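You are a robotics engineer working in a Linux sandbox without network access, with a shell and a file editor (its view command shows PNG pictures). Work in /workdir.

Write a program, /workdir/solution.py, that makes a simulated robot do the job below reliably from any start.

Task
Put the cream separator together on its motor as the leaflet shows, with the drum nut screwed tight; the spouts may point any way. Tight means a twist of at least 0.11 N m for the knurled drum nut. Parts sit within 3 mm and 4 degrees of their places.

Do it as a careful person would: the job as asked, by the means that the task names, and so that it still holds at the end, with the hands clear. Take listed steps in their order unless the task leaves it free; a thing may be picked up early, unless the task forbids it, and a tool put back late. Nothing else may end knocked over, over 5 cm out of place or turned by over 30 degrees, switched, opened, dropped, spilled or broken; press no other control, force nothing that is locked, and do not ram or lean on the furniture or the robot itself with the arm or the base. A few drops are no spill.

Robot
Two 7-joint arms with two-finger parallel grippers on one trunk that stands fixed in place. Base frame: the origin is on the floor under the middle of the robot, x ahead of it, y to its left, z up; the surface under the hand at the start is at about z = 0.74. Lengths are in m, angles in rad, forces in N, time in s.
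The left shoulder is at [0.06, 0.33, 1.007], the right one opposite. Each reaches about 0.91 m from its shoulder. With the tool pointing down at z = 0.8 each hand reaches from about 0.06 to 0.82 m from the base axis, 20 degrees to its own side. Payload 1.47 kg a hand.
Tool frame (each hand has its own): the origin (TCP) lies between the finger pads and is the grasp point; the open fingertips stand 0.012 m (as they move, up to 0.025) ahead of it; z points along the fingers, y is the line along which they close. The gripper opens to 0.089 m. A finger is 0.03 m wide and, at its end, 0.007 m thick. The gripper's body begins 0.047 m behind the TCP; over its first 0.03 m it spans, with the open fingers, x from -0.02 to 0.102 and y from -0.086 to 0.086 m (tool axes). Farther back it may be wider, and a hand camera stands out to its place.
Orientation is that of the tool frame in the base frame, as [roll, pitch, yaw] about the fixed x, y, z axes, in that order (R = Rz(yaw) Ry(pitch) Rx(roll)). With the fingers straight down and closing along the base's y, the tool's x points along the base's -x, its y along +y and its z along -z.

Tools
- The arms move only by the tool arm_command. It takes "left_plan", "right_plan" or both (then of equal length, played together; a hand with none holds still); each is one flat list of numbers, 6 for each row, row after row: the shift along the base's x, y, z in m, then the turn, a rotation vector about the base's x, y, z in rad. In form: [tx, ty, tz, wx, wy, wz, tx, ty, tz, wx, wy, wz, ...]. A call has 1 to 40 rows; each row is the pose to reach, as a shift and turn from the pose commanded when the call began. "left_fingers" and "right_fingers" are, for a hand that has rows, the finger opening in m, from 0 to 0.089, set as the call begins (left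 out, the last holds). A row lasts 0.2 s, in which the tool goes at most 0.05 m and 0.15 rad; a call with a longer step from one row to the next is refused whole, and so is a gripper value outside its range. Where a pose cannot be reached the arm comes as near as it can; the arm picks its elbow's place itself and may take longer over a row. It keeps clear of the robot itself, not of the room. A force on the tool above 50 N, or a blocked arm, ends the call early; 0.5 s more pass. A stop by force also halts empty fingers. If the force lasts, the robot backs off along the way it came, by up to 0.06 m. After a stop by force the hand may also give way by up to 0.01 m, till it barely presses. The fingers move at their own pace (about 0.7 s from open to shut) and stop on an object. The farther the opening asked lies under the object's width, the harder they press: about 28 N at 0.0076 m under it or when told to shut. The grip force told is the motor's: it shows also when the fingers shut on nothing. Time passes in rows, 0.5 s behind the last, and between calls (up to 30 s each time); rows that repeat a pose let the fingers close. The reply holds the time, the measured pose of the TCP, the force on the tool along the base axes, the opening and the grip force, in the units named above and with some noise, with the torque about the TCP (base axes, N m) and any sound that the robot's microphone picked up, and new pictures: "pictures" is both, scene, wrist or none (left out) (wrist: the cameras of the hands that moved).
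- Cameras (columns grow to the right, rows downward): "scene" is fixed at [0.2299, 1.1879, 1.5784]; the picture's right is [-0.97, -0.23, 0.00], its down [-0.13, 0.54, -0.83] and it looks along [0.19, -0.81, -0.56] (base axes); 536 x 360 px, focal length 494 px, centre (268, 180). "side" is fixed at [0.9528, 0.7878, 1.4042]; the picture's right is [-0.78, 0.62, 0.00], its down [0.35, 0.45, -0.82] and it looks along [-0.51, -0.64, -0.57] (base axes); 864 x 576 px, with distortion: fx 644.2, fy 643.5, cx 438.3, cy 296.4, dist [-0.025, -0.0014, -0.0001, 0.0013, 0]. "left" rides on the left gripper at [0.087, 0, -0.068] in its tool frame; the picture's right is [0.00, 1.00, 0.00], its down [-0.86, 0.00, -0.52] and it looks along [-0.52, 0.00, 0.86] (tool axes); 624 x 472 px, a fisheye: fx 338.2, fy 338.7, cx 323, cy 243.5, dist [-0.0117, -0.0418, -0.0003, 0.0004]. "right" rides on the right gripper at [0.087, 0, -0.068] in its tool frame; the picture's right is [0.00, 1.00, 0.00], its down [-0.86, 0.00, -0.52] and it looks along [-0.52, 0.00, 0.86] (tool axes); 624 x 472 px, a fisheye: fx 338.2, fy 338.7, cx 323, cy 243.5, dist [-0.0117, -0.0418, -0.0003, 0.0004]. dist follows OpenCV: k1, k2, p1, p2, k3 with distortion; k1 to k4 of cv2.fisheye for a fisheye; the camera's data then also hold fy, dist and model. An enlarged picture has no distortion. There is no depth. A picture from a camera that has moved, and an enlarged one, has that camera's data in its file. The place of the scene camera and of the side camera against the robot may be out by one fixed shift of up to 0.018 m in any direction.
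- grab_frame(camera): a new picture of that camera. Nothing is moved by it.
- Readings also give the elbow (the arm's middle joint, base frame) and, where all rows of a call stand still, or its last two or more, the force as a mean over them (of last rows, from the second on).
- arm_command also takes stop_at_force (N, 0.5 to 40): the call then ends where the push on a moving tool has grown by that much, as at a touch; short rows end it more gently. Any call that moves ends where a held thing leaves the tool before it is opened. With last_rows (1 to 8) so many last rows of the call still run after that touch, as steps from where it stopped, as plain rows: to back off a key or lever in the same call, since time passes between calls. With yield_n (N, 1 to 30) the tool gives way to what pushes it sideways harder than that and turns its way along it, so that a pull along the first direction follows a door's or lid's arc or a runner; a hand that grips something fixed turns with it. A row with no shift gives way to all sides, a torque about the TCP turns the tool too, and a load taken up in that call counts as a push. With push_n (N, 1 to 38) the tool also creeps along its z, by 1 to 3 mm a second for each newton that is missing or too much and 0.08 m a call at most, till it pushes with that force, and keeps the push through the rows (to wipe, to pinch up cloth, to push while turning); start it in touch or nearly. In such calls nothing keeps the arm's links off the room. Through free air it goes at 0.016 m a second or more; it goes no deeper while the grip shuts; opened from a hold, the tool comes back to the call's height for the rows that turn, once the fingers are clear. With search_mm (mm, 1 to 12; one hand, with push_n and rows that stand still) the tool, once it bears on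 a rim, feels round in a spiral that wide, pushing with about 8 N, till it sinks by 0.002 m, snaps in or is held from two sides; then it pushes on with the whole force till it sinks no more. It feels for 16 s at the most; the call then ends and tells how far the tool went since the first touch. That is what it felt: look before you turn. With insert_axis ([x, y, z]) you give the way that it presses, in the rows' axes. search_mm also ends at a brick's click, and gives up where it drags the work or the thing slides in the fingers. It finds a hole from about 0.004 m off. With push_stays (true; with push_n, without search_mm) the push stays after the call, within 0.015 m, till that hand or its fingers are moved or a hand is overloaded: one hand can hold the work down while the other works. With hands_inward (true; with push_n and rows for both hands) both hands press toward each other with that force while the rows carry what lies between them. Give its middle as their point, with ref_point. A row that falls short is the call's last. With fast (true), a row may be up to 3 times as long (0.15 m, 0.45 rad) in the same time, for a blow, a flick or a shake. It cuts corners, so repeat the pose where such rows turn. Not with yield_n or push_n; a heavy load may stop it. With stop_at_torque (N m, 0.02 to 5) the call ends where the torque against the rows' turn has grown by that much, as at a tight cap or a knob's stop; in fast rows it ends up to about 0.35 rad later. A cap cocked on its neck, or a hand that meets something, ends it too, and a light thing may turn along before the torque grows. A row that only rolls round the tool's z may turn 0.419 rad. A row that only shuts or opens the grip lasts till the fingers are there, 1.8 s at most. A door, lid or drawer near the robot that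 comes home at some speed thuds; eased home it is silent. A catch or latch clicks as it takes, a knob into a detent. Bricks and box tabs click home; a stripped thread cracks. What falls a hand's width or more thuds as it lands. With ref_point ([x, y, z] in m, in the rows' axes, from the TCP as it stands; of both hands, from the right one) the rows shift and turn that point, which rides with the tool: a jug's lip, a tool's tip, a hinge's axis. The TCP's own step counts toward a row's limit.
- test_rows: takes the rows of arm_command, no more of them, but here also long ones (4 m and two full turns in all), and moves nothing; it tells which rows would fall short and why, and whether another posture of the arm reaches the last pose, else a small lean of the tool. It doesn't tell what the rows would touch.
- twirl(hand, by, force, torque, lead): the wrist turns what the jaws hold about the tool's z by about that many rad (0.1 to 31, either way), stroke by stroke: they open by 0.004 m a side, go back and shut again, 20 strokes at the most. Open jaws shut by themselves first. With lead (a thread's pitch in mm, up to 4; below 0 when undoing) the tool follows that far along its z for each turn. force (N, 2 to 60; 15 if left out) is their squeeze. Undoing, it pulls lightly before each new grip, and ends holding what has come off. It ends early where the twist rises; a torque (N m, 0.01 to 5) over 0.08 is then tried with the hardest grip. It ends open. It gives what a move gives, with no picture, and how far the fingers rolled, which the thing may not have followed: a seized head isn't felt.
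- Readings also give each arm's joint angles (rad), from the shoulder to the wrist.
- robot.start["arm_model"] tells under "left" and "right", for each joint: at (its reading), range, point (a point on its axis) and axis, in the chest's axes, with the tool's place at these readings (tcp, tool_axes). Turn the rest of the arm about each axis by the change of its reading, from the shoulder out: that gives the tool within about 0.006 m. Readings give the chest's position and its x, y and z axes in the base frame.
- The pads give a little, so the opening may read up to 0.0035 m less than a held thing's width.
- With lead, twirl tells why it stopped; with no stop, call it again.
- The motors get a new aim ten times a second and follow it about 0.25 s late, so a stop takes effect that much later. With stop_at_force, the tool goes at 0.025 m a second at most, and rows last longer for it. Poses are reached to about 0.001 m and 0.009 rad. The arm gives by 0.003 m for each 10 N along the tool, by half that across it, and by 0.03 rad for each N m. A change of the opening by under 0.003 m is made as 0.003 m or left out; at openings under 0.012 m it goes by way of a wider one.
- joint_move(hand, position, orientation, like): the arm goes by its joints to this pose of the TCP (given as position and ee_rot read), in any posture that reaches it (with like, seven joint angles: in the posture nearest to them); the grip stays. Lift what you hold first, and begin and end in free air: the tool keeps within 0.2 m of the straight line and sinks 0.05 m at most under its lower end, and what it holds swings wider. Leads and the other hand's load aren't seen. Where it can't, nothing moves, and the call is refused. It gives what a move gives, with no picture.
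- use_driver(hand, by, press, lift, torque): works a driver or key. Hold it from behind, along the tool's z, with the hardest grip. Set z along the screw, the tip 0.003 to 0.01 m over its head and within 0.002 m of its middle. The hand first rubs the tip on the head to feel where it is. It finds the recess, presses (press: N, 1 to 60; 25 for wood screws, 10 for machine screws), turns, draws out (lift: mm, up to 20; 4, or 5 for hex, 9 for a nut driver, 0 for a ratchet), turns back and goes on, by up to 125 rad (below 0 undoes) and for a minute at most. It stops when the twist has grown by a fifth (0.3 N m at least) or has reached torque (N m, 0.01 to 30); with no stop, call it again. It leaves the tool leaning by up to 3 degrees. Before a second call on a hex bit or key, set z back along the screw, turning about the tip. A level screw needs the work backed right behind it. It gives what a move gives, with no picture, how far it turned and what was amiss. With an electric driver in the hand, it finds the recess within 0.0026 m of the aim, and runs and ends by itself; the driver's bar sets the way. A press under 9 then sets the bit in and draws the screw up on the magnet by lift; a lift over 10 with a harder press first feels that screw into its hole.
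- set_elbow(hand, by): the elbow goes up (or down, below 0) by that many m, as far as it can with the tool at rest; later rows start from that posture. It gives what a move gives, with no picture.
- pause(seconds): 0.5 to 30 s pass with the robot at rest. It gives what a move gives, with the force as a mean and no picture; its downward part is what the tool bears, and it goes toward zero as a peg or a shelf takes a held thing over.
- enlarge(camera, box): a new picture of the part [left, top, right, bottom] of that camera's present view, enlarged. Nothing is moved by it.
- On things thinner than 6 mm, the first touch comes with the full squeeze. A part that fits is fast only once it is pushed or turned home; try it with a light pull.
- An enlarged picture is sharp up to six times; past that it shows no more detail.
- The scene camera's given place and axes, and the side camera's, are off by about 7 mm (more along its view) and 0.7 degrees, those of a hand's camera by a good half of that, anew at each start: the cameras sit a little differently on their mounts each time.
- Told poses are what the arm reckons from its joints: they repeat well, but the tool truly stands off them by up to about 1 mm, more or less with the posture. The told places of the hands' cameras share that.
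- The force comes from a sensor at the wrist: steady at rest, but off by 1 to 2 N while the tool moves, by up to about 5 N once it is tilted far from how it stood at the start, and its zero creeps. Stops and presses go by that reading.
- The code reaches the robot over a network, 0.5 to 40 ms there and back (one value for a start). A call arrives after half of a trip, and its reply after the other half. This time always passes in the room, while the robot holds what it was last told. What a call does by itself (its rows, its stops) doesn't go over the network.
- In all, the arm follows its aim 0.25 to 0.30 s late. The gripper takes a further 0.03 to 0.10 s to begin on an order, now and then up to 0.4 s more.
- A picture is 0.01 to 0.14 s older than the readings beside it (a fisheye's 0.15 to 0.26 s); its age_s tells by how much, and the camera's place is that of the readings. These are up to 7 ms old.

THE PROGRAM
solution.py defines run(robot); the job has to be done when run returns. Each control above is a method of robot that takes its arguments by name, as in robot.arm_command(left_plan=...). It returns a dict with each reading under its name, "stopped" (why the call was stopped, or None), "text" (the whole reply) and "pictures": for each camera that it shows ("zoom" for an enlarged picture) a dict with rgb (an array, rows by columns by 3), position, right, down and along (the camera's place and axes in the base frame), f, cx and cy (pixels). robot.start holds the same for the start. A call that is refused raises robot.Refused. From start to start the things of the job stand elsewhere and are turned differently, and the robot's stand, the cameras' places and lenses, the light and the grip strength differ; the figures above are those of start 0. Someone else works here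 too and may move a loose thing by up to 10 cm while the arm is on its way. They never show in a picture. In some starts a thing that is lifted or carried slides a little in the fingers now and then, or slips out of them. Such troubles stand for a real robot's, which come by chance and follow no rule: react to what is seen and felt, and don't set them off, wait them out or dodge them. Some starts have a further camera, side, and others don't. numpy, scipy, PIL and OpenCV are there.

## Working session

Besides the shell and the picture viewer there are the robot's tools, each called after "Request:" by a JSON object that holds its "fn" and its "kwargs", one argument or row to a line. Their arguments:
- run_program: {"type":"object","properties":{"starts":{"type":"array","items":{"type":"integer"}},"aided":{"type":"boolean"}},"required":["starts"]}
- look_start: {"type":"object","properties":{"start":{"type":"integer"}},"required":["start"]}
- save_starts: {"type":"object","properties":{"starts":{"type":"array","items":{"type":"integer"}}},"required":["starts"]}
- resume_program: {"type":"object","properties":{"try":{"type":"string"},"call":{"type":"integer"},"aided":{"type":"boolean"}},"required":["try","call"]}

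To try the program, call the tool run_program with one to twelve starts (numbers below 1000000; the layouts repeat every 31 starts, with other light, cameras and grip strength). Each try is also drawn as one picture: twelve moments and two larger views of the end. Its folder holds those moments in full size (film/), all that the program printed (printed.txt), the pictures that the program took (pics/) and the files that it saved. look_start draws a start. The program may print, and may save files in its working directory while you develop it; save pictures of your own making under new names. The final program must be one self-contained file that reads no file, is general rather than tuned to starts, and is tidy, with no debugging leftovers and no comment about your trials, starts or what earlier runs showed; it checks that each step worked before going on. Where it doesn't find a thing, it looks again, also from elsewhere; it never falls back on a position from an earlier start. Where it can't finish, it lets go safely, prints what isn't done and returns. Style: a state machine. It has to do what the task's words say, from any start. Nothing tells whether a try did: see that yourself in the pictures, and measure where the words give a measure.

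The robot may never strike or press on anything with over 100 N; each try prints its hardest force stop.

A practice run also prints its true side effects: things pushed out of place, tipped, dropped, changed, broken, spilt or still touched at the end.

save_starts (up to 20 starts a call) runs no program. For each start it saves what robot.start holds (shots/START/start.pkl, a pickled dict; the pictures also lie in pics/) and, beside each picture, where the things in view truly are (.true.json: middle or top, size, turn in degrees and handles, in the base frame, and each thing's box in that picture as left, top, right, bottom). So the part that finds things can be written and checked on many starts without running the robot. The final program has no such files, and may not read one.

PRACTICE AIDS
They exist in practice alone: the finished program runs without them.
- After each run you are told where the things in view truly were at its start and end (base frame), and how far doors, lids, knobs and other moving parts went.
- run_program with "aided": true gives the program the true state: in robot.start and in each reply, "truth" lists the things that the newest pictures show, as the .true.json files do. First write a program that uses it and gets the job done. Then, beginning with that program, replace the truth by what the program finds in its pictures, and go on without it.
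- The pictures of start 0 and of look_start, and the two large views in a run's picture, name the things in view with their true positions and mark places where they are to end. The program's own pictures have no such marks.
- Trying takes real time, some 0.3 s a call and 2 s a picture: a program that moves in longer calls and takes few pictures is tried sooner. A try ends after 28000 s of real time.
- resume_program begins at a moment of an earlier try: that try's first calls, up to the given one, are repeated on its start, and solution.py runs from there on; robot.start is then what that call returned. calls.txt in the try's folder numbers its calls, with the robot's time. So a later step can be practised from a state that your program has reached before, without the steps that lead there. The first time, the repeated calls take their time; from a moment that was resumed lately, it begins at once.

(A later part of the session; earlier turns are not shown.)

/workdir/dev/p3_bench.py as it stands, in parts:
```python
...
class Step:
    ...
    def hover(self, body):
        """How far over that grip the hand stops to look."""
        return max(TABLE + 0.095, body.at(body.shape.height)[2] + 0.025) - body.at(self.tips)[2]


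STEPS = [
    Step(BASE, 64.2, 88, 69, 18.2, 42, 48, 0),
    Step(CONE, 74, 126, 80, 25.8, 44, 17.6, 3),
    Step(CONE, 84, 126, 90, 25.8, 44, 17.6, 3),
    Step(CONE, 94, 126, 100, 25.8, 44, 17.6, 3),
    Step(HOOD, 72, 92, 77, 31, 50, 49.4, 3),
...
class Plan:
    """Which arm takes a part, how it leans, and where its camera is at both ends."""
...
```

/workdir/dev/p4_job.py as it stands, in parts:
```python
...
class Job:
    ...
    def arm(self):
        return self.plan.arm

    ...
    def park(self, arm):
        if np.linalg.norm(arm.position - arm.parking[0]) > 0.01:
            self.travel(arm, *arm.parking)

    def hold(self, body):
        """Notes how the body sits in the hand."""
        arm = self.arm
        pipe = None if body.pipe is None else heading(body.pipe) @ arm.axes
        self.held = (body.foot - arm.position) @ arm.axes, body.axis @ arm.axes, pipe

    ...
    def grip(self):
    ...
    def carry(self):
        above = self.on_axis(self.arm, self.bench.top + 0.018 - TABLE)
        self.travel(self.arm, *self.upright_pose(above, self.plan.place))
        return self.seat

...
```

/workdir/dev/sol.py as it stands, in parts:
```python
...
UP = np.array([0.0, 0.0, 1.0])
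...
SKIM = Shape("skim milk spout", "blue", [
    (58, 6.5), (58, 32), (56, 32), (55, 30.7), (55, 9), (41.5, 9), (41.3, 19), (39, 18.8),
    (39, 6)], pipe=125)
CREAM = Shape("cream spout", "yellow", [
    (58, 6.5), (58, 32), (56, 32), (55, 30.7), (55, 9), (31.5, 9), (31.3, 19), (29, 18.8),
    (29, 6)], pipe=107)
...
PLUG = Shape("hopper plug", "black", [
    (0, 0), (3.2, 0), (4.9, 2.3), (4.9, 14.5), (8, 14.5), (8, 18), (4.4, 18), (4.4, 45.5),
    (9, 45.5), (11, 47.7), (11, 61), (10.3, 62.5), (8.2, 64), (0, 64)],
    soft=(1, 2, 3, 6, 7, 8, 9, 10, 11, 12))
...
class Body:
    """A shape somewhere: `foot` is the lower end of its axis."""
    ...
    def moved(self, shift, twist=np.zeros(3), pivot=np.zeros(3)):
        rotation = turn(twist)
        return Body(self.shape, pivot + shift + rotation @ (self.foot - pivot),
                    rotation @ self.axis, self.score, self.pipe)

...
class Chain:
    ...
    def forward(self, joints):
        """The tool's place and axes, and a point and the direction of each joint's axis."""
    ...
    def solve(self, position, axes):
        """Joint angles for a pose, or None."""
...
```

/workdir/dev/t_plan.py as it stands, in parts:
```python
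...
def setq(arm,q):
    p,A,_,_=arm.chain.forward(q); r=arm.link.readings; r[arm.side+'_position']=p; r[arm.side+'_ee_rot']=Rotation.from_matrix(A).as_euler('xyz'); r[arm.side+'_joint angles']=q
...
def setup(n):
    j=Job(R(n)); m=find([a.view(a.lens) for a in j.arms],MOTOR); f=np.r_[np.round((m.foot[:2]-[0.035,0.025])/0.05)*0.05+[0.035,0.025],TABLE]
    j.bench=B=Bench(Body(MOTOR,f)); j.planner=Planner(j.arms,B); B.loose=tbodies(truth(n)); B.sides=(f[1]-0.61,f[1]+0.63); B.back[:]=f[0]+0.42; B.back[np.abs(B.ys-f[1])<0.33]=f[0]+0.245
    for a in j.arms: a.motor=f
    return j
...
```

```bash
cd /workdir && grep -v "stops so far: 1, the hardest at 50 N'\]\]" runs/013_start14/printed.txt | sed -n '20,200p' | cut -c1-190 | grep -v "^     [0-9]"
```

```text
== approach drum base call 46 t 64 cpu 29
   plan left lean 0 side 0 phi 0.4 -0.4
     locate sc 0.85 [-0.63  0.2  -0.16] tilt 0.1
   found drum base [541.7 528.5 739.9] tilt 0.0 sc 0.00 true [540. 529.] foot 740 tilt 0 yaw -110.0
     locate sc 0.81 [ 0.01 -0.12 -0.27] tilt 0.1
== seat drum base call 61 t 105 cpu 29
   held drum base [637.5  74.4 849.8] tilt 0.2 sc 0.77 slid(tool) [ 0.81 -0.51 -0.4 ] open 18.0 true [636.  75.] foot 850 tilt 0 yaw -156.0
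   let go at drum base [636.6  74.9 803.7] tilt 0.2 sc 0.00 seat 804
   seen drum base [637.   74.8 803.8] tilt 0.2 sc 0.84 err [ 0.58  0.2  -0.44] true [636.  75.] foot 804 tilt 0 yaw -156.0
== approach drum cone call 70 t 118 cpu 31
   plan left lean 0.42 side 0 phi -0.3 -0.4
     locate sc 0.76 [-1.61 -0.39  0.3 ] tilt 0.2
   found drum cone [811.5 136.2 740.3] tilt 0.0 sc 0.00 true [810. 137.] foot 740 tilt 0 yaw -6.0
     locate sc 0.83 [ 0.48 -0.08 -0.03] tilt 0.3
== seat drum cone call 85 t 137 cpu 32
   held drum cone [637.5  73.9 896.9] tilt 0.9 sc 0.74 slid(tool) [1.16 0.45 1.03] open 25.6 true [636.  75.] foot 896 tilt 1 yaw -15.0
   let go at drum cone [636.6  74.3 814. ] tilt 0.1 sc 0.00 seat 814
   seen drum cone [636.3  74.3 814.6] tilt 0.5 sc 0.73 err [-0.09 -0.29  0.62] true [635.  75.] foot 814 tilt 0 yaw -15.0
== approach drum cone call 94 t 152 cpu 33
   plan left lean 0.15 side 0 phi -0.1 -0.4
     locate sc 0.86 [-1.3  -0.32  0.04] tilt 0.4
   found drum cone [746.9 237.  740. ] tilt 0.0 sc 0.00 true [746. 238.] foot 740 tilt 0 yaw 20.0
     locate sc 0.87 [0.37 0.15 0.37] tilt 0.5
== seat drum cone call 110 t 170 cpu 33
   held drum cone [637.3  75.3 898.7] tilt 0.5 sc 0.81 slid(tool) [ 0.44 -1.36  0.03] open 25.6 true [636.  76.] foot 898 tilt 0 yaw 3.0
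   let go at drum cone [636.8  74.2 825. ] tilt 0.4 sc 0.00 seat 824
   seen drum cone [636.7  74.1 824.3] tilt 0.4 sc 0.74 err [ 0.26 -0.45  0.26] true [635.  75.] foot 814 tilt 0 yaw -15.0
== approach drum cone call 119 t 186 cpu 34
   plan left lean 0 side 0 phi 0.2 -0.4
     locate sc 0.87 [-0.39 -0.86  0.08] tilt 0.4
   found drum cone [475.3 395.  740.1] tilt 0.0 sc 0.00 true [474. 396.] foot 740 tilt 0 yaw -88.0
     locate sc 0.85 [ 0.35 -0.01  0.21] tilt 0.5
== seat drum cone call 134 t 203 cpu 35
   held drum cone [637.6  74.2 898.3] tilt 0.3 sc 0.80 slid(tool) [ 0.85 -0.2  -0.19] open 25.6 true [636.  75.] foot 898 tilt 0 yaw -120.0
   let go at drum cone [637.1  74.2 834.4] tilt 0.4 sc 0.00 seat 834
   seen drum cone [637.   74.6 834.3] tilt 0.4 sc 0.78 err [0.57 0.05 0.31] true [635.  75.] foot 824 tilt 0 yaw 3.0
== approach drum hood call 143 t 218 cpu 36
   plan left lean 0.52 side 0 phi -0.4 -0.4
     locate sc 0.79 [ 0.78 -2.52 -0.33] tilt 0.1
   found drum hood [806.7   6.7 739.7] tilt 0.0 sc 0.00 true [805.   7.] foot 740 tilt 0 yaw -77.0
     locate sc 0.81 [-0.26  0.17 -0.21] tilt 0.0
== seat drum hood call 157 t 236 cpu 37
   held drum hood [637.1  74.5 897.5] tilt 1.5 sc 0.79 slid(tool) [ 0.27 -0.36  0.56] open 31.0 true [635.  76.] foot 897 tilt 2 yaw -74.0
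   let go at drum hood [636.8  74.4 811.8] tilt 0.2 sc 0.00 seat 812
   seen drum hood [637.   74.5 811.4] tilt 0.0 sc 0.80 err [ 0.61 -0.12 -0.61] true [635.  75.] foot 812 tilt 0 yaw -74.0
== approach drum nut call 166 t 250 cpu 38
   plan left lean 0 side 0 phi 0.3 -0.4
     locate sc 0.86 [-0.28 -0.7   0.07] tilt 0.1
   found drum nut [655.1 482.6 740.1] tilt 0.0 sc 0.00 true [654. 483.] foot 740 tilt 0 yaw -99.0
     locate sc 0.77 [0.18 0.06 0.04] tilt 0.1
== seat drum nut call 180 t 268 cpu 39
   held drum nut [637.2  75.5 897. ] tilt 0.1 sc 0.73 slid(tool) [0.13 0.07 0.02] open 31.3 true [636.  76.] foot 897 tilt 0 yaw -137.0
   let go at drum nut [636.3  74.8 878.8] tilt 0.1 sc 0.00 seat 879
== tighten drum nut call 187 t 276 cpu 39
   [206 twirl ['fingers rolled: 12.008', 'strokes: 5']]
   [208 twirl ['fingers rolled: 12.008', 'strokes: 5']]
   [210 twirl stopped: the twist at the wrist rose to the torque asked for]
   [210 twirl ['fingers rolled: 7.383', 'strokes: 5']]
   seen drum nut [636.6  75.3 868.7] tilt 0.1 sc 0.77 err [ 0.25  0.77 -0.29] true [635.  76.] foot 869 tilt 0 yaw -155.0
== approach skim milk spout call 214 t 444 cpu 40
   plan left lean 0.15 side -1 phi 0.7 -1.3
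     locate sc 0.78 [-2.48 -1.23  0.05] tilt 0.1
   found skim milk spout [792.2 371.6 740. ] tilt 0.0 sc 0.00 pipe -177 true [790.4 372.3] foot 740 tilt 0 yaw -176.0
     locate sc 0.79 [ 0.32 -0.16  0.02] tilt 0.1
== seat skim milk spout call 229 t 466 cpu 41
   held skim milk spout [638.6  74.1 898.5] tilt 3.6 sc 0.72 pipe 70 slid(tool) [ 0.25 -1.97  2.22] open 5.0 true [636.5  75.5] foot 890 tilt 4 yaw 70.0
   let go at skim milk spout [636.6  74.7 825.8] tilt 0.1 sc 0.00 pipe 70 seat 826
   seen skim milk spout [635.2  74.5 825.8] tilt 0.0 sc 0.76 err [-1.2  -0.08 -0.17] true [634.   74.7] foot 826 tilt 0 yaw 69.0
== approach cream spout call 238 t 477 cpu 42
   plan left lean 0 side 1 phi 0.2 -1.3
     locate sc 0.79 [ 0.69 -2.31 -0.47] tilt 0.1
   found cream spout [494.9 -46.2 739.6] tilt 0.0 sc 0.00 pipe 114 true [494.  -46.4] foot 740 tilt 0 yaw 114.0
     locate sc 0.85 [-0.27  0.25 -0.12] tilt 0.1
== seat cream spout call 254 t 498 cpu 43
   held cream spout [636.2  74.9 900.1] tilt 0.3 sc 0.84 pipe 28 slid(tool) [ 0.61 -0.37 -0.5 ] open 5.0 true [634.2  74.9] foot 900 tilt 0 yaw 27.0
   let go at cream spout [635.6  74.5 852.1] tilt 0.1 sc 0.00 pipe 28 seat 852
   seen cream spout [635.9  74.4 851.6] tilt 0.0 sc 0.80 err [-0.53 -0.2  -0.44] true [633.2  74.9] foot 852 tilt 0 yaw 27.0
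== approach float chamber call 263 t 508 cpu 44
   plan left lean 0.15 side 0 phi -1.2 -0.4
     locate sc 0.80 [ 1.33 -2.62  0.03] tilt 0.2
   found float chamber [ 484.3 -225.7  740.1] tilt 0.0 sc 0.00 true [ 483. -225.] foot 740 tilt 0 yaw -165.0
     locate sc 0.75 [ 0.07  0.15 -0.03] tilt 0.2
== seat float chamber call 277 t 526 cpu 45
   held float chamber [636.8  74.4 902.1] tilt 0.6 sc 0.72 slid(tool) [ 0.78 -0.33  0.53] open 73.1 true [635.  75.] foot 902 tilt 0 yaw -118.0
   let go at float chamber [637.1  74.4 878. ] tilt 0.2 sc 0.00 seat 878
   seen float chamber [636.6  74.3 877.9] tilt 0.3 sc 0.74 err [ 0.22 -0.26 -0.13] true [635.  75.] foot 878 tilt 0 yaw -119.0
== approach float call 286 t 536 cpu 46
   plan left lean 0.15 side 0 phi -0.6 -0.4
     locate sc 0.77 [ 1.38 -2.01 -0.34] tilt 0.1
   found float [629.3 -99.7 739.7] tilt 0.0 sc 0.00 true [628. -99.] foot 740 tilt 0 yaw -122.0
     locate sc 0.78 [-0.06  0.09  0.37] tilt 0.1
== seat float call 302 t 554 cpu 47
   held float [636.5  74.7 929.9] tilt 0.1 sc 0.70 slid(tool) [-0.53 -0.02  0.01] open 56.9 true [635.  75.] foot 930 tilt 0 yaw -108.0
   [307 arm_command stopped: stopped in row 8 (left hand): the force on the tool passed its limit at 50 N (the readings are from after the stop); the commanded pose is now the mea]
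   let go at float [637.2  75.4 907.1] tilt 0.4 sc 0.00 seat 888
   seen float [638.1  75.9 887.7] tilt 0.1 sc 0.71 err [ 1.74  1.32 -0.34] true [637.  76.] foot 888 tilt 0 yaw -105.0
the float sits off the axis
== centre float call 311 t 563 cpu 47
== nudge float call 311 t 563 cpu 47
   seen float [635.9  75.5 887.9] tilt 0.2 sc 0.74 err [-0.46  0.9  -0.14] true [635.  76.] foot 888 tilt 0 yaw -105.0
== approach milk hopper call 320 t 575 cpu 48
   plan right lean 0.3 side 0 phi 0.1 0.6
     locate sc 0.80 [ 1.33 -1.13 -0.14] tilt 0.1
   found milk hopper [ 682.7 -258.4  740. ] tilt 0.0 sc 0.00 true [ 683. -259.] foot 740 tilt 0 yaw 109.0
     locate sc 0.87 [-0.04  0.09 -0.14] tilt 0.1
== seat milk hopper call 335 t 595 cpu 49
   held milk hopper [634.4  77.  923.9] tilt 0.3 sc 0.85 slid(tool) [-2.07 -0.54  5.64] open 20.9 true [635.  76.] foot 924 tilt 0 yaw 143.0
   let go at milk hopper [634.1  76.  905.9] tilt 0.1 sc 0.00 seat 906
   seen milk hopper [634.7  76.2 905.8] tilt 0.1 sc 0.83 err [ 0.15  0.08 -0.2 ] true [635.  75.] foot 906 tilt 0 yaw 143.0
== approach hopper plug call 344 t 606 cpu 49
   plan right lean -0.42 side 0 phi 2.6 3.0
     locate sc 0.76 [-2.17  0.51  0.06] tilt 0.7
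   found hopper plug [541.2 143.1 740. ] tilt 0.0 sc 0.00 true [541. 142.] foot 740 tilt 0 yaw -58.0
     locate sc 0.73 [ 1.05 -0.62 -0.34] tilt 0.4
== seat hopper plug call 360 t 627 cpu 51
   held hopper plug [635.8  76.3 982.5] tilt 1.5 sc 0.77 slid(tool) [-0.98  0.08  1.43] open 21.6 true [635.  76.] foot 983 tilt 1 yaw -32.0
   let go at hopper plug [634.7  76.7 927.5] tilt 0.5 sc 0.00 seat 917
== press hopper plug call 367 t 638 cpu 51
   seen hopper plug [633.4  74.5 916.1] tilt 1.1 sc 0.89 err [-2.96 -0.04 -0.58] true [632.  75.] foot 916 tilt 1 yaw -32.0
the hopper plug sits off the axis
== centre hopper plug call 405 t 674 cpu 52
     locate sc 0.88 [ 0.1  -0.17  0.44] tilt 1.2
   let go at hopper plug [636.3  74.7 915.9] tilt 1.1 sc 0.00 seat 917
   seen hopper plug [636.2  74.4 916.1] tilt 1.0 sc 0.87 err [-0.17 -0.14 -0.6 ] true [635.  74.] foot 916 tilt 1 yaw -32.0
== finish  call 416 t 685 cpu 53
END t 688 cpu 53
```

```bash
cd /workdir && grep -v "^     [0-9]" runs/013_start7/printed.txt | sed -n '/approach milk hopper/,$p' | cut -c1-190; echo; echo "#### 9"; sed -n '/approach float call/,/     381/p' runs/013_start9/printed.txt | cut -c1-170; echo "#### 4"; sed -n '/seat float call/,/recover/p' runs/013_start4/printed.txt | cut -c1-170; grep -h "^   held" runs/013_start{4,7,9}/printed.txt | cut -c1-150
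```

```text
== approach milk hopper call 307 t 562 cpu 46
   plan right lean 0.15 side 0 phi 0.2 0.7
     locate sc 0.86 [-1.35  0.48  0.11] tilt 0.1
   found milk hopper [ 723.2 -177.3  740.1] tilt 0.0 sc 0.00 true [ 724. -177.] foot 740 tilt 0 yaw -4.0
     locate sc 0.85 [-0.03 -0.18  0.18] tilt 0.1
   [319 arm_command stopped: stopped in row 5 (right hand): the held thing left the tool; the commanded pose is now the measured one]
grip: stopped in row 5 (right hand): the held thing left the tool; the commanded pose is now the measured one
== recover milk hopper call 319 t 578 cpu 47
== survey milk hopper call 321 t 581 cpu 47
   milk hopper [ 724.5 -176.1  740. ] tilt 0.0 sc 0.89 true [ 724. -176.] foot 740 tilt 0 yaw -4.0
   hopper plug [482.9 192.6 740. ] tilt 0.0 sc 0.79 true [480. 190.] foot 740 tilt 0 yaw -16.0
   round block [684.8 -29.3 740. ] tilt 0.0 sc 0.89 true [685. -30.] foot 740 tilt 0 yaw -90.0
   sides [-0.62  0.63] back [0.15 0.15 0.41 0.41 0.26 0.26 0.27 0.27 0.27 0.41 0.41 0.41 0.41 0.15]
== approach milk hopper call 333 t 592 cpu 52
   plan right lean 0.15 side 0 phi 0.8 0.7
     locate sc 0.87 [-1.15 -0.12  0.3 ] tilt 0.2
   found milk hopper [ 723.4 -176.2  740.3] tilt 0.0 sc 0.00 true [ 724. -176.] foot 740 tilt 0 yaw -4.0
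     locate sc 0.89 [-0.19 -0.39 -0.11] tilt 0.2
== seat milk hopper call 348 t 616 cpu 52
   held milk hopper [584.  124.6 930. ] tilt 0.2 sc 0.90 slid(tool) [-0.27 -0.62  0.06] open 21.8 true [585. 125.] foot 930 tilt 0 yaw -11.0
   let go at milk hopper [584.1 124.3 906.5] tilt 0.3 sc 0.00 seat 906
   seen milk hopper [583.6 124.5 906.1] tilt 0.1 sc 0.89 err [-0.78  0.21  0.15] true [584. 125.] foot 906 tilt 0 yaw -11.0
== approach hopper plug call 357 t 626 cpu 53
   plan left lean -0.42 side 0 phi 2.1 -1.6
     locate sc 0.76 [-0.46 -2.63 -0.26] tilt 0.4
   found hopper plug [482.3 190.3 739.7] tilt 0.0 sc 0.00 true [480. 190.] foot 740 tilt 0 yaw -16.0
     locate sc 0.74 [ 0.22 -0.75 -0.2 ] tilt 0.2
carry: the left arm finds no clear way
== recover hopper plug call 369 t 640 cpu 54
   let go at hopper plug [482.7 190.8 739.5] tilt 0.0 sc 0.00 seat 917
== survey hopper plug call 374 t 648 cpu 54
   hopper plug [482.8 193.  740. ] tilt 0.0 sc 0.78 true [480. 191.] foot 740 tilt 0 yaw -16.0
   round block [685.1 -29.3 740. ] tilt 0.0 sc 0.88 true [685. -30.] foot 740 tilt 0 yaw -90.0
   sides [-0.62  0.63] back [0.15 0.15 0.41 0.41 0.26 0.26 0.26 0.27 0.27 0.41 0.41 0.41 0.41 0.15]
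== approach hopper plug call 387 t 661 cpu 58
   plan left lean -0.42 side 0 phi 2.1 -1.6
     locate sc 0.76 [-0.28 -2.61 -0.13] tilt 0.8
   found hopper plug [482.  190.8 739.8] tilt 0.0 sc 0.00 true [480. 191.] foot 740 tilt 0 yaw -16.0
     locate sc 0.73 [ 0.88 -0.94 -0.4 ] tilt 0.3
carry: the left arm finds no clear way
== recover hopper plug call 399 t 678 cpu 59
   let go at hopper plug [482.1 190.3 739.6] tilt 0.0 sc 0.00 seat 917
== survey hopper plug call 404 t 687 cpu 59
   hopper plug [483.2 192.8 740. ] tilt 0.0 sc 0.80 true [480. 190.] foot 740 tilt 0 yaw -16.0
   round block [684.8 -29.6 740. ] tilt 0.0 sc 0.86 true [685. -30.] foot 740 tilt 0 yaw -90.0
   sides [-0.62  0.63] back [0.15 0.15 0.41 0.36 0.26 0.26 0.26 0.27 0.27 0.41 0.41 0.41 0.41 0.15]
== approach hopper plug call 417 t 700 cpu 63
   plan left lean -0.42 side 0 phi -2.7 -1.6
     locate sc 0.81 [ 0.16 -1.67 -0.08] tilt 0.4
   found hopper plug [483.2 191.4 739.9] tilt 0.0 sc 0.00 true [480. 190.] foot 740 tilt 0 yaw -16.0
     locate sc 0.78 [-0.25 -0.23  0.16] tilt 0.3
== seat hopper plug call 432 t 721 cpu 64
   held hopper plug [587.7 125.1 982.2] tilt 0.4 sc 0.73 slid(tool) [ 0.13 -1.08 -0.37] open 21.8 true [586. 123.] foot 982 tilt 0 yaw 49.0
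   let go at hopper plug [586.5 125.7 928.1] tilt 0.1 sc 0.00 seat 917
== press hopper plug call 439 t 730 cpu 65
   seen hopper plug [585.2 124.9 916.3] tilt 0.2 sc 0.87 err [-1.49 -0.81 -0.41] true [584. 124.] foot 916 tilt 0 yaw 49.0
the hopper plug sits off the axis
== centre hopper plug call 476 t 762 cpu 65
     locate sc 0.89 [-0.23  0.08  0.12] tilt 0.3
   let go at hopper plug [586.8 126.1 916.5] tilt 0.2 sc 0.00 seat 917
   seen hopper plug [586.5 126.5 916. ] tilt 0.2 sc 0.85 err [-0.28  0.75 -0.71] true [586. 125.] foot 916 tilt 0 yaw 49.0
== finish  call 487 t 773 cpu 66
END t 775 cpu 66

#### 9
== approach float call 285 t 532 cpu 45
   plan left lean 0 side 0 phi -1.7 -0.6
     locate sc 0.83 [ 0.64 -2.65 -0.31] tilt 0.1
   found float [ 466.8 -125.3  739.7] tilt 0.0 sc 0.00 true [ 466. -125.] foot 740 tilt 0 yaw -93.0
     locate sc 0.82 [ 0.06 -0.11  0.09] tilt 0.1
== seat float call 300 t 553 cpu 45
   held float [487.6  25.  929.8] tilt 0.3 sc 0.77 slid(tool) [ 0.81 -0.2   0.62] open 56.4 true [487.  25.] foot 930 tilt 0 yaw -28.0
   let go at float [487.3  24.4 906.5] tilt 0.3 sc 0.00 seat 888
   seen float [488.2  25.6 887.7] tilt 0.1 sc 0.91 err [ 2.08  1.09 -0.3 ] true [487.  26.] foot 888 tilt 0 yaw -25.0
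the float sits off the axis
== centre float call 309 t 562 cpu 46
== nudge float call 309 t 562 cpu 46
     311 [486.2  24.5 962.6] [0.1, 0.1, -0.4] [-0.01, 0.02, 0.0]
     312 [488.5  25.8 940.2] [0.4, -0.1, 0.0] [0.03, 0.06, 0.0]
     313 [488.2  25.7 924.7] [0.3, 0.0, 0.0] [0.0, 0.03, 0.0]
     314 [486.1  24.6 924.7] [0.3, -0.2, -0.4] [0.03, 0.04, 0.0]
     315 [488.1  25.3 966.2] [0.2, -0.2, -0.2] [0.03, 0.04, 0.0]
     316 [488.1  25.2 966.1] [0.2, 0.0, -0.2] [0.0, 0.03, 0.0]
   seen float [487.1  25.2 887.7] tilt 0.1 sc 0.91 err [ 1.03  0.73 -0.26] true [486.  26.] foot 888 tilt 0 yaw -25.0
== approach milk hopper call 318 t 574 cpu 46
   plan right lean 0 side 0 phi 0.1 0.7
     locate sc 0.88 [-1.27 -0.08 -0.1 ] tilt 0.2
   found milk hopper [ 530.2 -266.4  739.9] tilt 0.0 sc 0.00 true [ 530. -267.] foot 740 tilt 0 yaw -108.0
     locate sc 0.90 [-0.08  0.    0.17] tilt 0.1
== seat milk hopper call 333 t 593 cpu 47
   held milk hopper [485.2  26.9 930.3] tilt 0.2 sc 0.87 slid(tool) [ 0.33 -0.31 -0.3 ] open 21.6 true [485.  26.] foot 930 tilt 0 yaw -76.0
   let go at milk hopper [485.6  26.5 906.5] tilt 0.1 sc 0.00 seat 906
   seen milk hopper [485.2  26.2 906.1] tilt 0.1 sc 0.87 err [0.49 0.07 0.11] true [486.  25.] foot 906 tilt 0 yaw -75.0
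== approach hopper plug call 342 t 602 cpu 48
   plan left lean -0.52 side 0 phi 0.8 0.6
     locate sc 0.85 [-1.76 -0.17 -0.45] tilt 0.4
   found hopper plug [547.5 100.2 739.6] tilt 0.0 sc 0.00 true [547. 101.] foot 740 tilt 0 yaw 83.0
     locate sc 0.80 [-0.75 -0.68  0.  ] tilt 0.2
== seat hopper plug call 357 t 621 cpu 49
   held hopper plug [487.3  24.8 981.8] tilt 4.4 sc 0.80 slid(tool) [ 1.05 -0.33 -0.01] open 21.6 true [486.  25.] foot 982 tilt 1 yaw 73.0
   let go at hopper plug [486.5  24.5 927. ] tilt 0.1 sc 0.00 seat 917
== press hopper plug call 364 t 630 cpu 49
     368 [ 486.6   23.9 1041.4] [0.5, -0.2, -0.2] [0.02, 0.07, 0.0]
     369 [ 486.    25.2 1027.1] [0.4, 0.0, -0.2] [0.0, 0.06, 0.0]
     371 [ 486.3   24.7 1016. ] [0.0, 0.1, 0.0] [0.01, 0.05, 0.0]
     372 [ 486.6   24.5 1015.9] [0.2, -0.3, 2.8] [0.03, 0.06, 0.01]
     373 [ 485.5   23.8 1016.1] [0.3, -0.5, 6.6] [0.0, 0.1, 0.01]
     374 [ 486.7   24.1 1015.8] [0.2, -1.0, 8.8] [0.05, 0.14, 0.0]
     375 [ 486.3   24.1 1013.2] [-0.6, -0.5, 9.2] [-0.01, 0.05, 0.01]
     376 [ 485.8   24.4 1012. ] [-0.1, -1.4, 10.6] [-0.02, 0.09, 0.0]
     377 [ 486.5   24.1 1011.7] [-1.3, -0.8, 14.1] [0.02, 0.14, -0.01]
     378 [ 486.6   24.3 1011.7] [-0.9, -0.7, 16.2] [0.0, 0.14, -0.01]
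     379 [ 486.    24.1 1009.9] [-0.8, -0.6, 17.6] [0.08, 0.17, 0.0]
     380 [ 485.5   24.6 1005.1] [-1.3, -1.0, 14.7] [0.0, 0.15, -0.01]
     381 [ 486.1   24.  1004.9] [-2.8, 0.0, 18.2] [0.03, 0.22, 0.02]
#### 4
== seat float call 296 t 546 cpu 43
   held float [537.   75.6 930.2] tilt 0.2 sc 0.74 slid(tool) [ 0.63 -1.06  0.12] open 56.9 true [535.  75.] foot 930 tilt 0 yaw 68.0
   let go at float [536.7  75.1 906.9] tilt 0.3 sc 0.00 seat 888
   seen float [535.3  72.6 887.9] tilt 0.1 sc 0.93 err [-0.92 -2.87 -0.08] true [534.  72.] foot 888 tilt 0 yaw 71.0
the float sits off the axis
== centre float call 305 t 554 cpu 44
== nudge float call 305 t 554 cpu 44
     307 [536.   75.4 962. ] [0.0, -1.0, -0.7] [0.16, 0.0, 0.01]
     308 [536.1  72.2 941. ] [0.0, -0.8, -0.8] [0.11, 0.01, 0.0]
     309 [535.1  72.7 925.1] [-0.2, -0.8, -0.1] [0.12, -0.04, 0.01]
     310 [535.1  75.2 925.3] [0.1, -0.7, -1.0] [0.1, 0.02, 0.0]
     311 [535.3  72.9 965.6] [0.1, -0.5, -0.9] [0.07, 0.02, 0.0]
     312 [535.9  73.2 966. ] [0.0, -0.7, -0.8] [0.11, 0.0, 0.0]
   seen float [535.   74.3 887.8] tilt 0.1 sc 0.93 err [-1.22 -1.17 -0.16] true [534.  74.] foot 888 tilt 0 yaw 71.0
== approach milk hopper call 314 t 566 cpu 44
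   plan right lean 0 side 0 phi 0.2 0.7
     locate sc 0.08 [ 4.65  2.81 -0.99] tilt 0.8
approach: the milk hopper is not under the hand
== recover milk hopper call 320 t 573 cpu 45
   held drum base [536.3  77.9 850.5] tilt 0.3 sc 0.86 slid(tool) [-1.16 -1.77 -0.67] open 17.6 true [535.  77.] foot 850 tilt 0 yaw 96.0
   held drum cone [537.3  75.8 898.8] tilt 0.2 sc 0.88 slid(tool) [ 0.65 -0.82 -0.22] open 25.9 true [535.  75.] foot 898 tilt 0 yaw 133.0
   held drum cone [536.5  77.2 897.7] tilt 0.1 sc 0.86 slid(tool) [-0.13 -1.03 -0.11] open 25.2 true [535.  77.] foot 897 tilt 0 yaw -130.0
   held drum cone [536.9  76.  898.3] tilt 0.1 sc 0.88 slid(tool) [-0.5  -3.29 -0.15] open 25.9 true [535.  76.] foot 898 tilt 0 yaw 134.0
   held drum hood [536.3  75.6 898.3] tilt 0.5 sc 0.83 slid(tool) [ 0.07 -0.97 -0.43] open 31.0 true [535.  75.] foot 898 tilt 1 yaw 132.0
   held drum nut [536.2  76.3 897.9] tilt 0.4 sc 0.77 slid(tool) [-0.24 -0.67  0.49] open 32.0 true [535.  76.] foot 898 tilt 0 yaw 60.0
   held skim milk spout [537.5  77.  900.2] tilt 0.2 sc 0.80 pipe 140 slid(tool) [ 1.49 -1.48 -0.2 ] open 4.7 true [536.4  76.7] foot 900 tilt 0 yaw -
   held cream spout [533.1  76.5 899.5] tilt 0.2 sc 0.87 pipe -162 slid(tool) [-0.79 -1.54 -0.51] open 5.0 true [534.4  76.2] foot 900 tilt 0 yaw -163
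   held float chamber [534.   76.8 902. ] tilt 0.2 sc 0.75 slid(tool) [ 0.57 -0.7   0.07] open 72.0 true [535.  76.] foot 902 tilt 0 yaw 6.0
   held float [537.   75.6 930.2] tilt 0.2 sc 0.74 slid(tool) [ 0.63 -1.06  0.12] open 56.9 true [535.  75.] foot 930 tilt 0 yaw 68.0
   held milk hopper [534.1  76.4 929.9] tilt 0.1 sc 0.85 slid(tool) [ 0.25 -0.73  0.73] open 22.0 true [535.  76.] foot 930 tilt 0 yaw 21.0
   held hopper plug [534.8  76.3 982.4] tilt 1.0 sc 0.80 slid(tool) [-0.01 -0.43  0.41] open 21.6 true [536.  75.] foot 982 tilt 1 yaw 161.0
   held drum base [586.9 126.1 850.3] tilt 0.2 sc 0.76 slid(tool) [ 0.29 -0.91  0.1 ] open 17.9 true [585. 125.] foot 851 tilt 0 yaw -62.0
   held drum cone [587.1 126.8 898.5] tilt 0.4 sc 0.79 slid(tool) [ 0.24 -1.33 -0.41] open 26.1 true [585. 126.] foot 898 tilt 0 yaw 136.0
   held drum cone [587.6 126.  898.3] tilt 0.5 sc 0.77 slid(tool) [ 0.21 -0.75 -0.53] open 26.1 true [586. 125.] foot 898 tilt 0 yaw 72.0
   held drum cone [587.1 126.4 899. ] tilt 0.5 sc 0.79 slid(tool) [-0.04 -1.18 -0.62] open 26.1 true [585. 126.] foot 898 tilt 0 yaw 63.0
   held drum hood [586.9 126.8 898.3] tilt 0.2 sc 0.76 slid(tool) [-0.42 -1.71 -0.58] open 30.8 true [585. 126.] foot 898 tilt 0 yaw 75.0
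   held drum nut [586.9 126.2 897.6] tilt 0.2 sc 0.73 slid(tool) [-0.46 -0.35  0.76] open 32.0 true [585. 126.] foot 898 tilt 0 yaw 107.0
   held skim milk spout [588.1 125.6 892.4] tilt 1.3 sc 0.82 pipe 17 slid(tool) [ 1.65 -0.68  7.5 ] open 5.1 true [587.  124.2] foot 889 tilt 1 yaw 17
   held cream spout [584.3 123.1 899.9] tilt 0.1 sc 0.90 pipe -148 slid(tool) [-0.44  0.91 -0.25] open 5.1 true [585.8 124. ] foot 900 tilt 0 yaw -148
   held float chamber [585.2 124.6 897. ] tilt 0.5 sc 0.77 slid(tool) [0.05 0.23 4.55] open 72.2 true [586. 125.] foot 896 tilt 1 yaw -173.0
   held float [587.6 127.6 930.4] tilt 0.0 sc 0.64 slid(tool) [ 0.16 -2.18 -0.06] open 56.9 true [586. 127.] foot 931 tilt 0 yaw -89.0
   held milk hopper [584.  124.6 930. ] tilt 0.2 sc 0.90 slid(tool) [-0.27 -0.62  0.06] open 21.8 true [585. 125.] foot 930 tilt 0 yaw -11.0
   held hopper plug [587.7 125.1 982.2] tilt 0.4 sc 0.73 slid(tool) [ 0.13 -1.08 -0.37] open 21.8 true [586. 123.] foot 982 tilt 0 yaw 49.0
   held drum base [485.1  24.3 851.1] tilt 0.2 sc 0.86 slid(tool) [-0.56  1.26 -1.27] open 18.0 true [484.  25.] foot 851 tilt 0 yaw -32.0
   held drum cone [486.6  25.1 898.4] tilt 0.0 sc 0.88 slid(tool) [ 0.12 -0.99 -0.1 ] open 26.0 true [485.  26.] foot 898 tilt 0 yaw -123.0
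   held drum cone [485.9  25.  898.3] tilt 0.4 sc 0.84 slid(tool) [ 0.12 -0.09 -0.37] open 24.8 true [484.  26.] foot 898 tilt 0 yaw -2.0
   held drum cone [486.3  25.7 898.5] tilt 0.2 sc 0.88 slid(tool) [ 0.61  0.32 -0.58] open 26.0 true [485.  27.] foot 898 tilt 0 yaw 167.0
   held drum hood [486.1  24.4 897.8] tilt 0.1 sc 0.88 slid(tool) [-0.18 -0.18 -0.39] open 29.6 true [485.  25.] foot 898 tilt 0 yaw -73.0
   held drum nut [485.4  26.5 897.8] tilt 0.6 sc 0.81 slid(tool) [-1.72  0.76  0.25] open 30.4 true [485.  27.] foot 898 tilt 1 yaw -36.0
   held skim milk spout [487.9  25.7 899.2] tilt 0.2 sc 0.80 pipe -15 slid(tool) [ 0.23 -2.31  0.96] open 5.3 true [486.5  26.1] foot 899 tilt 0 yaw -
   held cream spout [483.9  26.3 900.1] tilt 0.1 sc 0.86 pipe -174 slid(tool) [-0.97 -0.42 -0.68] open 5.3 true [485.5  25.3] foot 900 tilt 0 yaw -177
   held float chamber [485.   26.9 902.6] tilt 0.2 sc 0.75 slid(tool) [-0.11  0.72 -1.16] open 73.6 true [485.  26.] foot 902 tilt 0 yaw -121.0
   held float [487.6  25.  929.8] tilt 0.3 sc 0.77 slid(tool) [ 0.81 -0.2   0.62] open 56.4 true [487.  25.] foot 930 tilt 0 yaw -28.0
   held milk hopper [485.2  26.9 930.3] tilt 0.2 sc 0.87 slid(tool) [ 0.33 -0.31 -0.3 ] open 21.6 true [485.  26.] foot 930 tilt 0 yaw -76.0
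   held hopper plug [487.3  24.8 981.8] tilt 4.4 sc 0.80 slid(tool) [ 1.05 -0.33 -0.01] open 21.6 true [486.  25.] foot 982 tilt 1 yaw 73.0
```

```bash
cd /workdir && export OMP_NUM_THREADS=1 && cat > dev/t_dbg.py <<'E'
from t_plan import *
np.set_printoptions(precision=3,suppress=True,linewidth=170)
j=setup(7); B=j.bench; f=B.motor.foot
for a in j.arms: j.park(a)
b=[x for x in B.loose if x.shape is PLUG][0]; B.loose=[]
for st in STEPS[:-1]: B.stack.append(Body(st.shape,f+st.home*UP,pipe={SKIM:0.28,CREAM:-2.58}.get(st.shape)))
st=STEPS[-1]; j.steps=[st]; a=j.arms[0]; j.plan=Plan(a,-0.42,0,2.06,-1.6)
pos,ax=st.grip(b,2.06,-0.42); pos=pos+st.hover(b)*UP; setq(a,a.chain.solve(pos,ax)); a.link.readings['left_opening']=0.022; j.hold(b.moved(st.hover(b)*UP)); print(a.joints)
P=j.planner; l0=P.lack_of_room
def l(arm,post,load):
    r=l0(arm,post,load); print(len(post),np.array(r),[arm.chain.forward(q)[0] for q in post]); return r
P.lack_of_room=l
try: j.carry()
except Trouble as e: print(e)
print(a.chain.limits.T)
E
python3 dev/t_dbg.py
```

```text
[ 0.247 -0.056  0.     2.526  0.707  0.484  1.705]
2 [ 0.051 -0.03 ] [array([0.479, 0.193, 0.861]), array([0.585, 0.122, 1.057])]
3 [ 0.038 -0.017] [array([0.479, 0.193, 0.861]), array([0.479, 0.193, 0.885]), array([0.585, 0.122, 1.057])]
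3 [ 0.033 -0.012] [array([0.479, 0.193, 0.861]), array([0.479, 0.193, 0.92 ]), array([0.585, 0.122, 1.057])]
3 [ 0.027 -0.006] [array([0.479, 0.193, 0.861]), array([0.478, 0.193, 0.955]), array([0.585, 0.122, 1.057])]
3 [0.021 0.   ] [array([0.479, 0.193, 0.861]), array([0.478, 0.193, 0.99 ]), array([0.585, 0.122, 1.057])]
3 [0.02 0.  ] [array([0.479, 0.193, 0.861]), array([0.478, 0.193, 1.025]), array([0.585, 0.122, 1.057])]
3 [0.02  0.001] [array([0.479, 0.193, 0.861]), array([0.479, 0.193, 1.06 ]), array([0.585, 0.122, 1.057])]
4 [ 0.026 -0.005] [array([0.479, 0.193, 0.861]), array([0.479, 0.193, 1.095]), array([0.585, 0.122, 1.095]), array([0.585, 0.122, 1.057])]
4 [ 0.03  -0.009] [array([0.479, 0.193, 0.861]), array([0.479, 0.193, 1.13 ]), array([0.566, 0.129, 1.13 ]), array([0.585, 0.122, 1.057])]
4 [ 0.031 -0.01 ] [array([0.479, 0.193, 0.861]), array([0.479, 0.193, 1.165]), array([0.529, 0.144, 1.165]), array([0.585, 0.122, 1.057])]
the left arm finds no clear way
[[-3.054 -2.025 -3.054 -0.052 -3.054 -1.658 -3.054]
 [ 3.054  2.059  3.054  3.159  3.054  3.107  3.054]]
```

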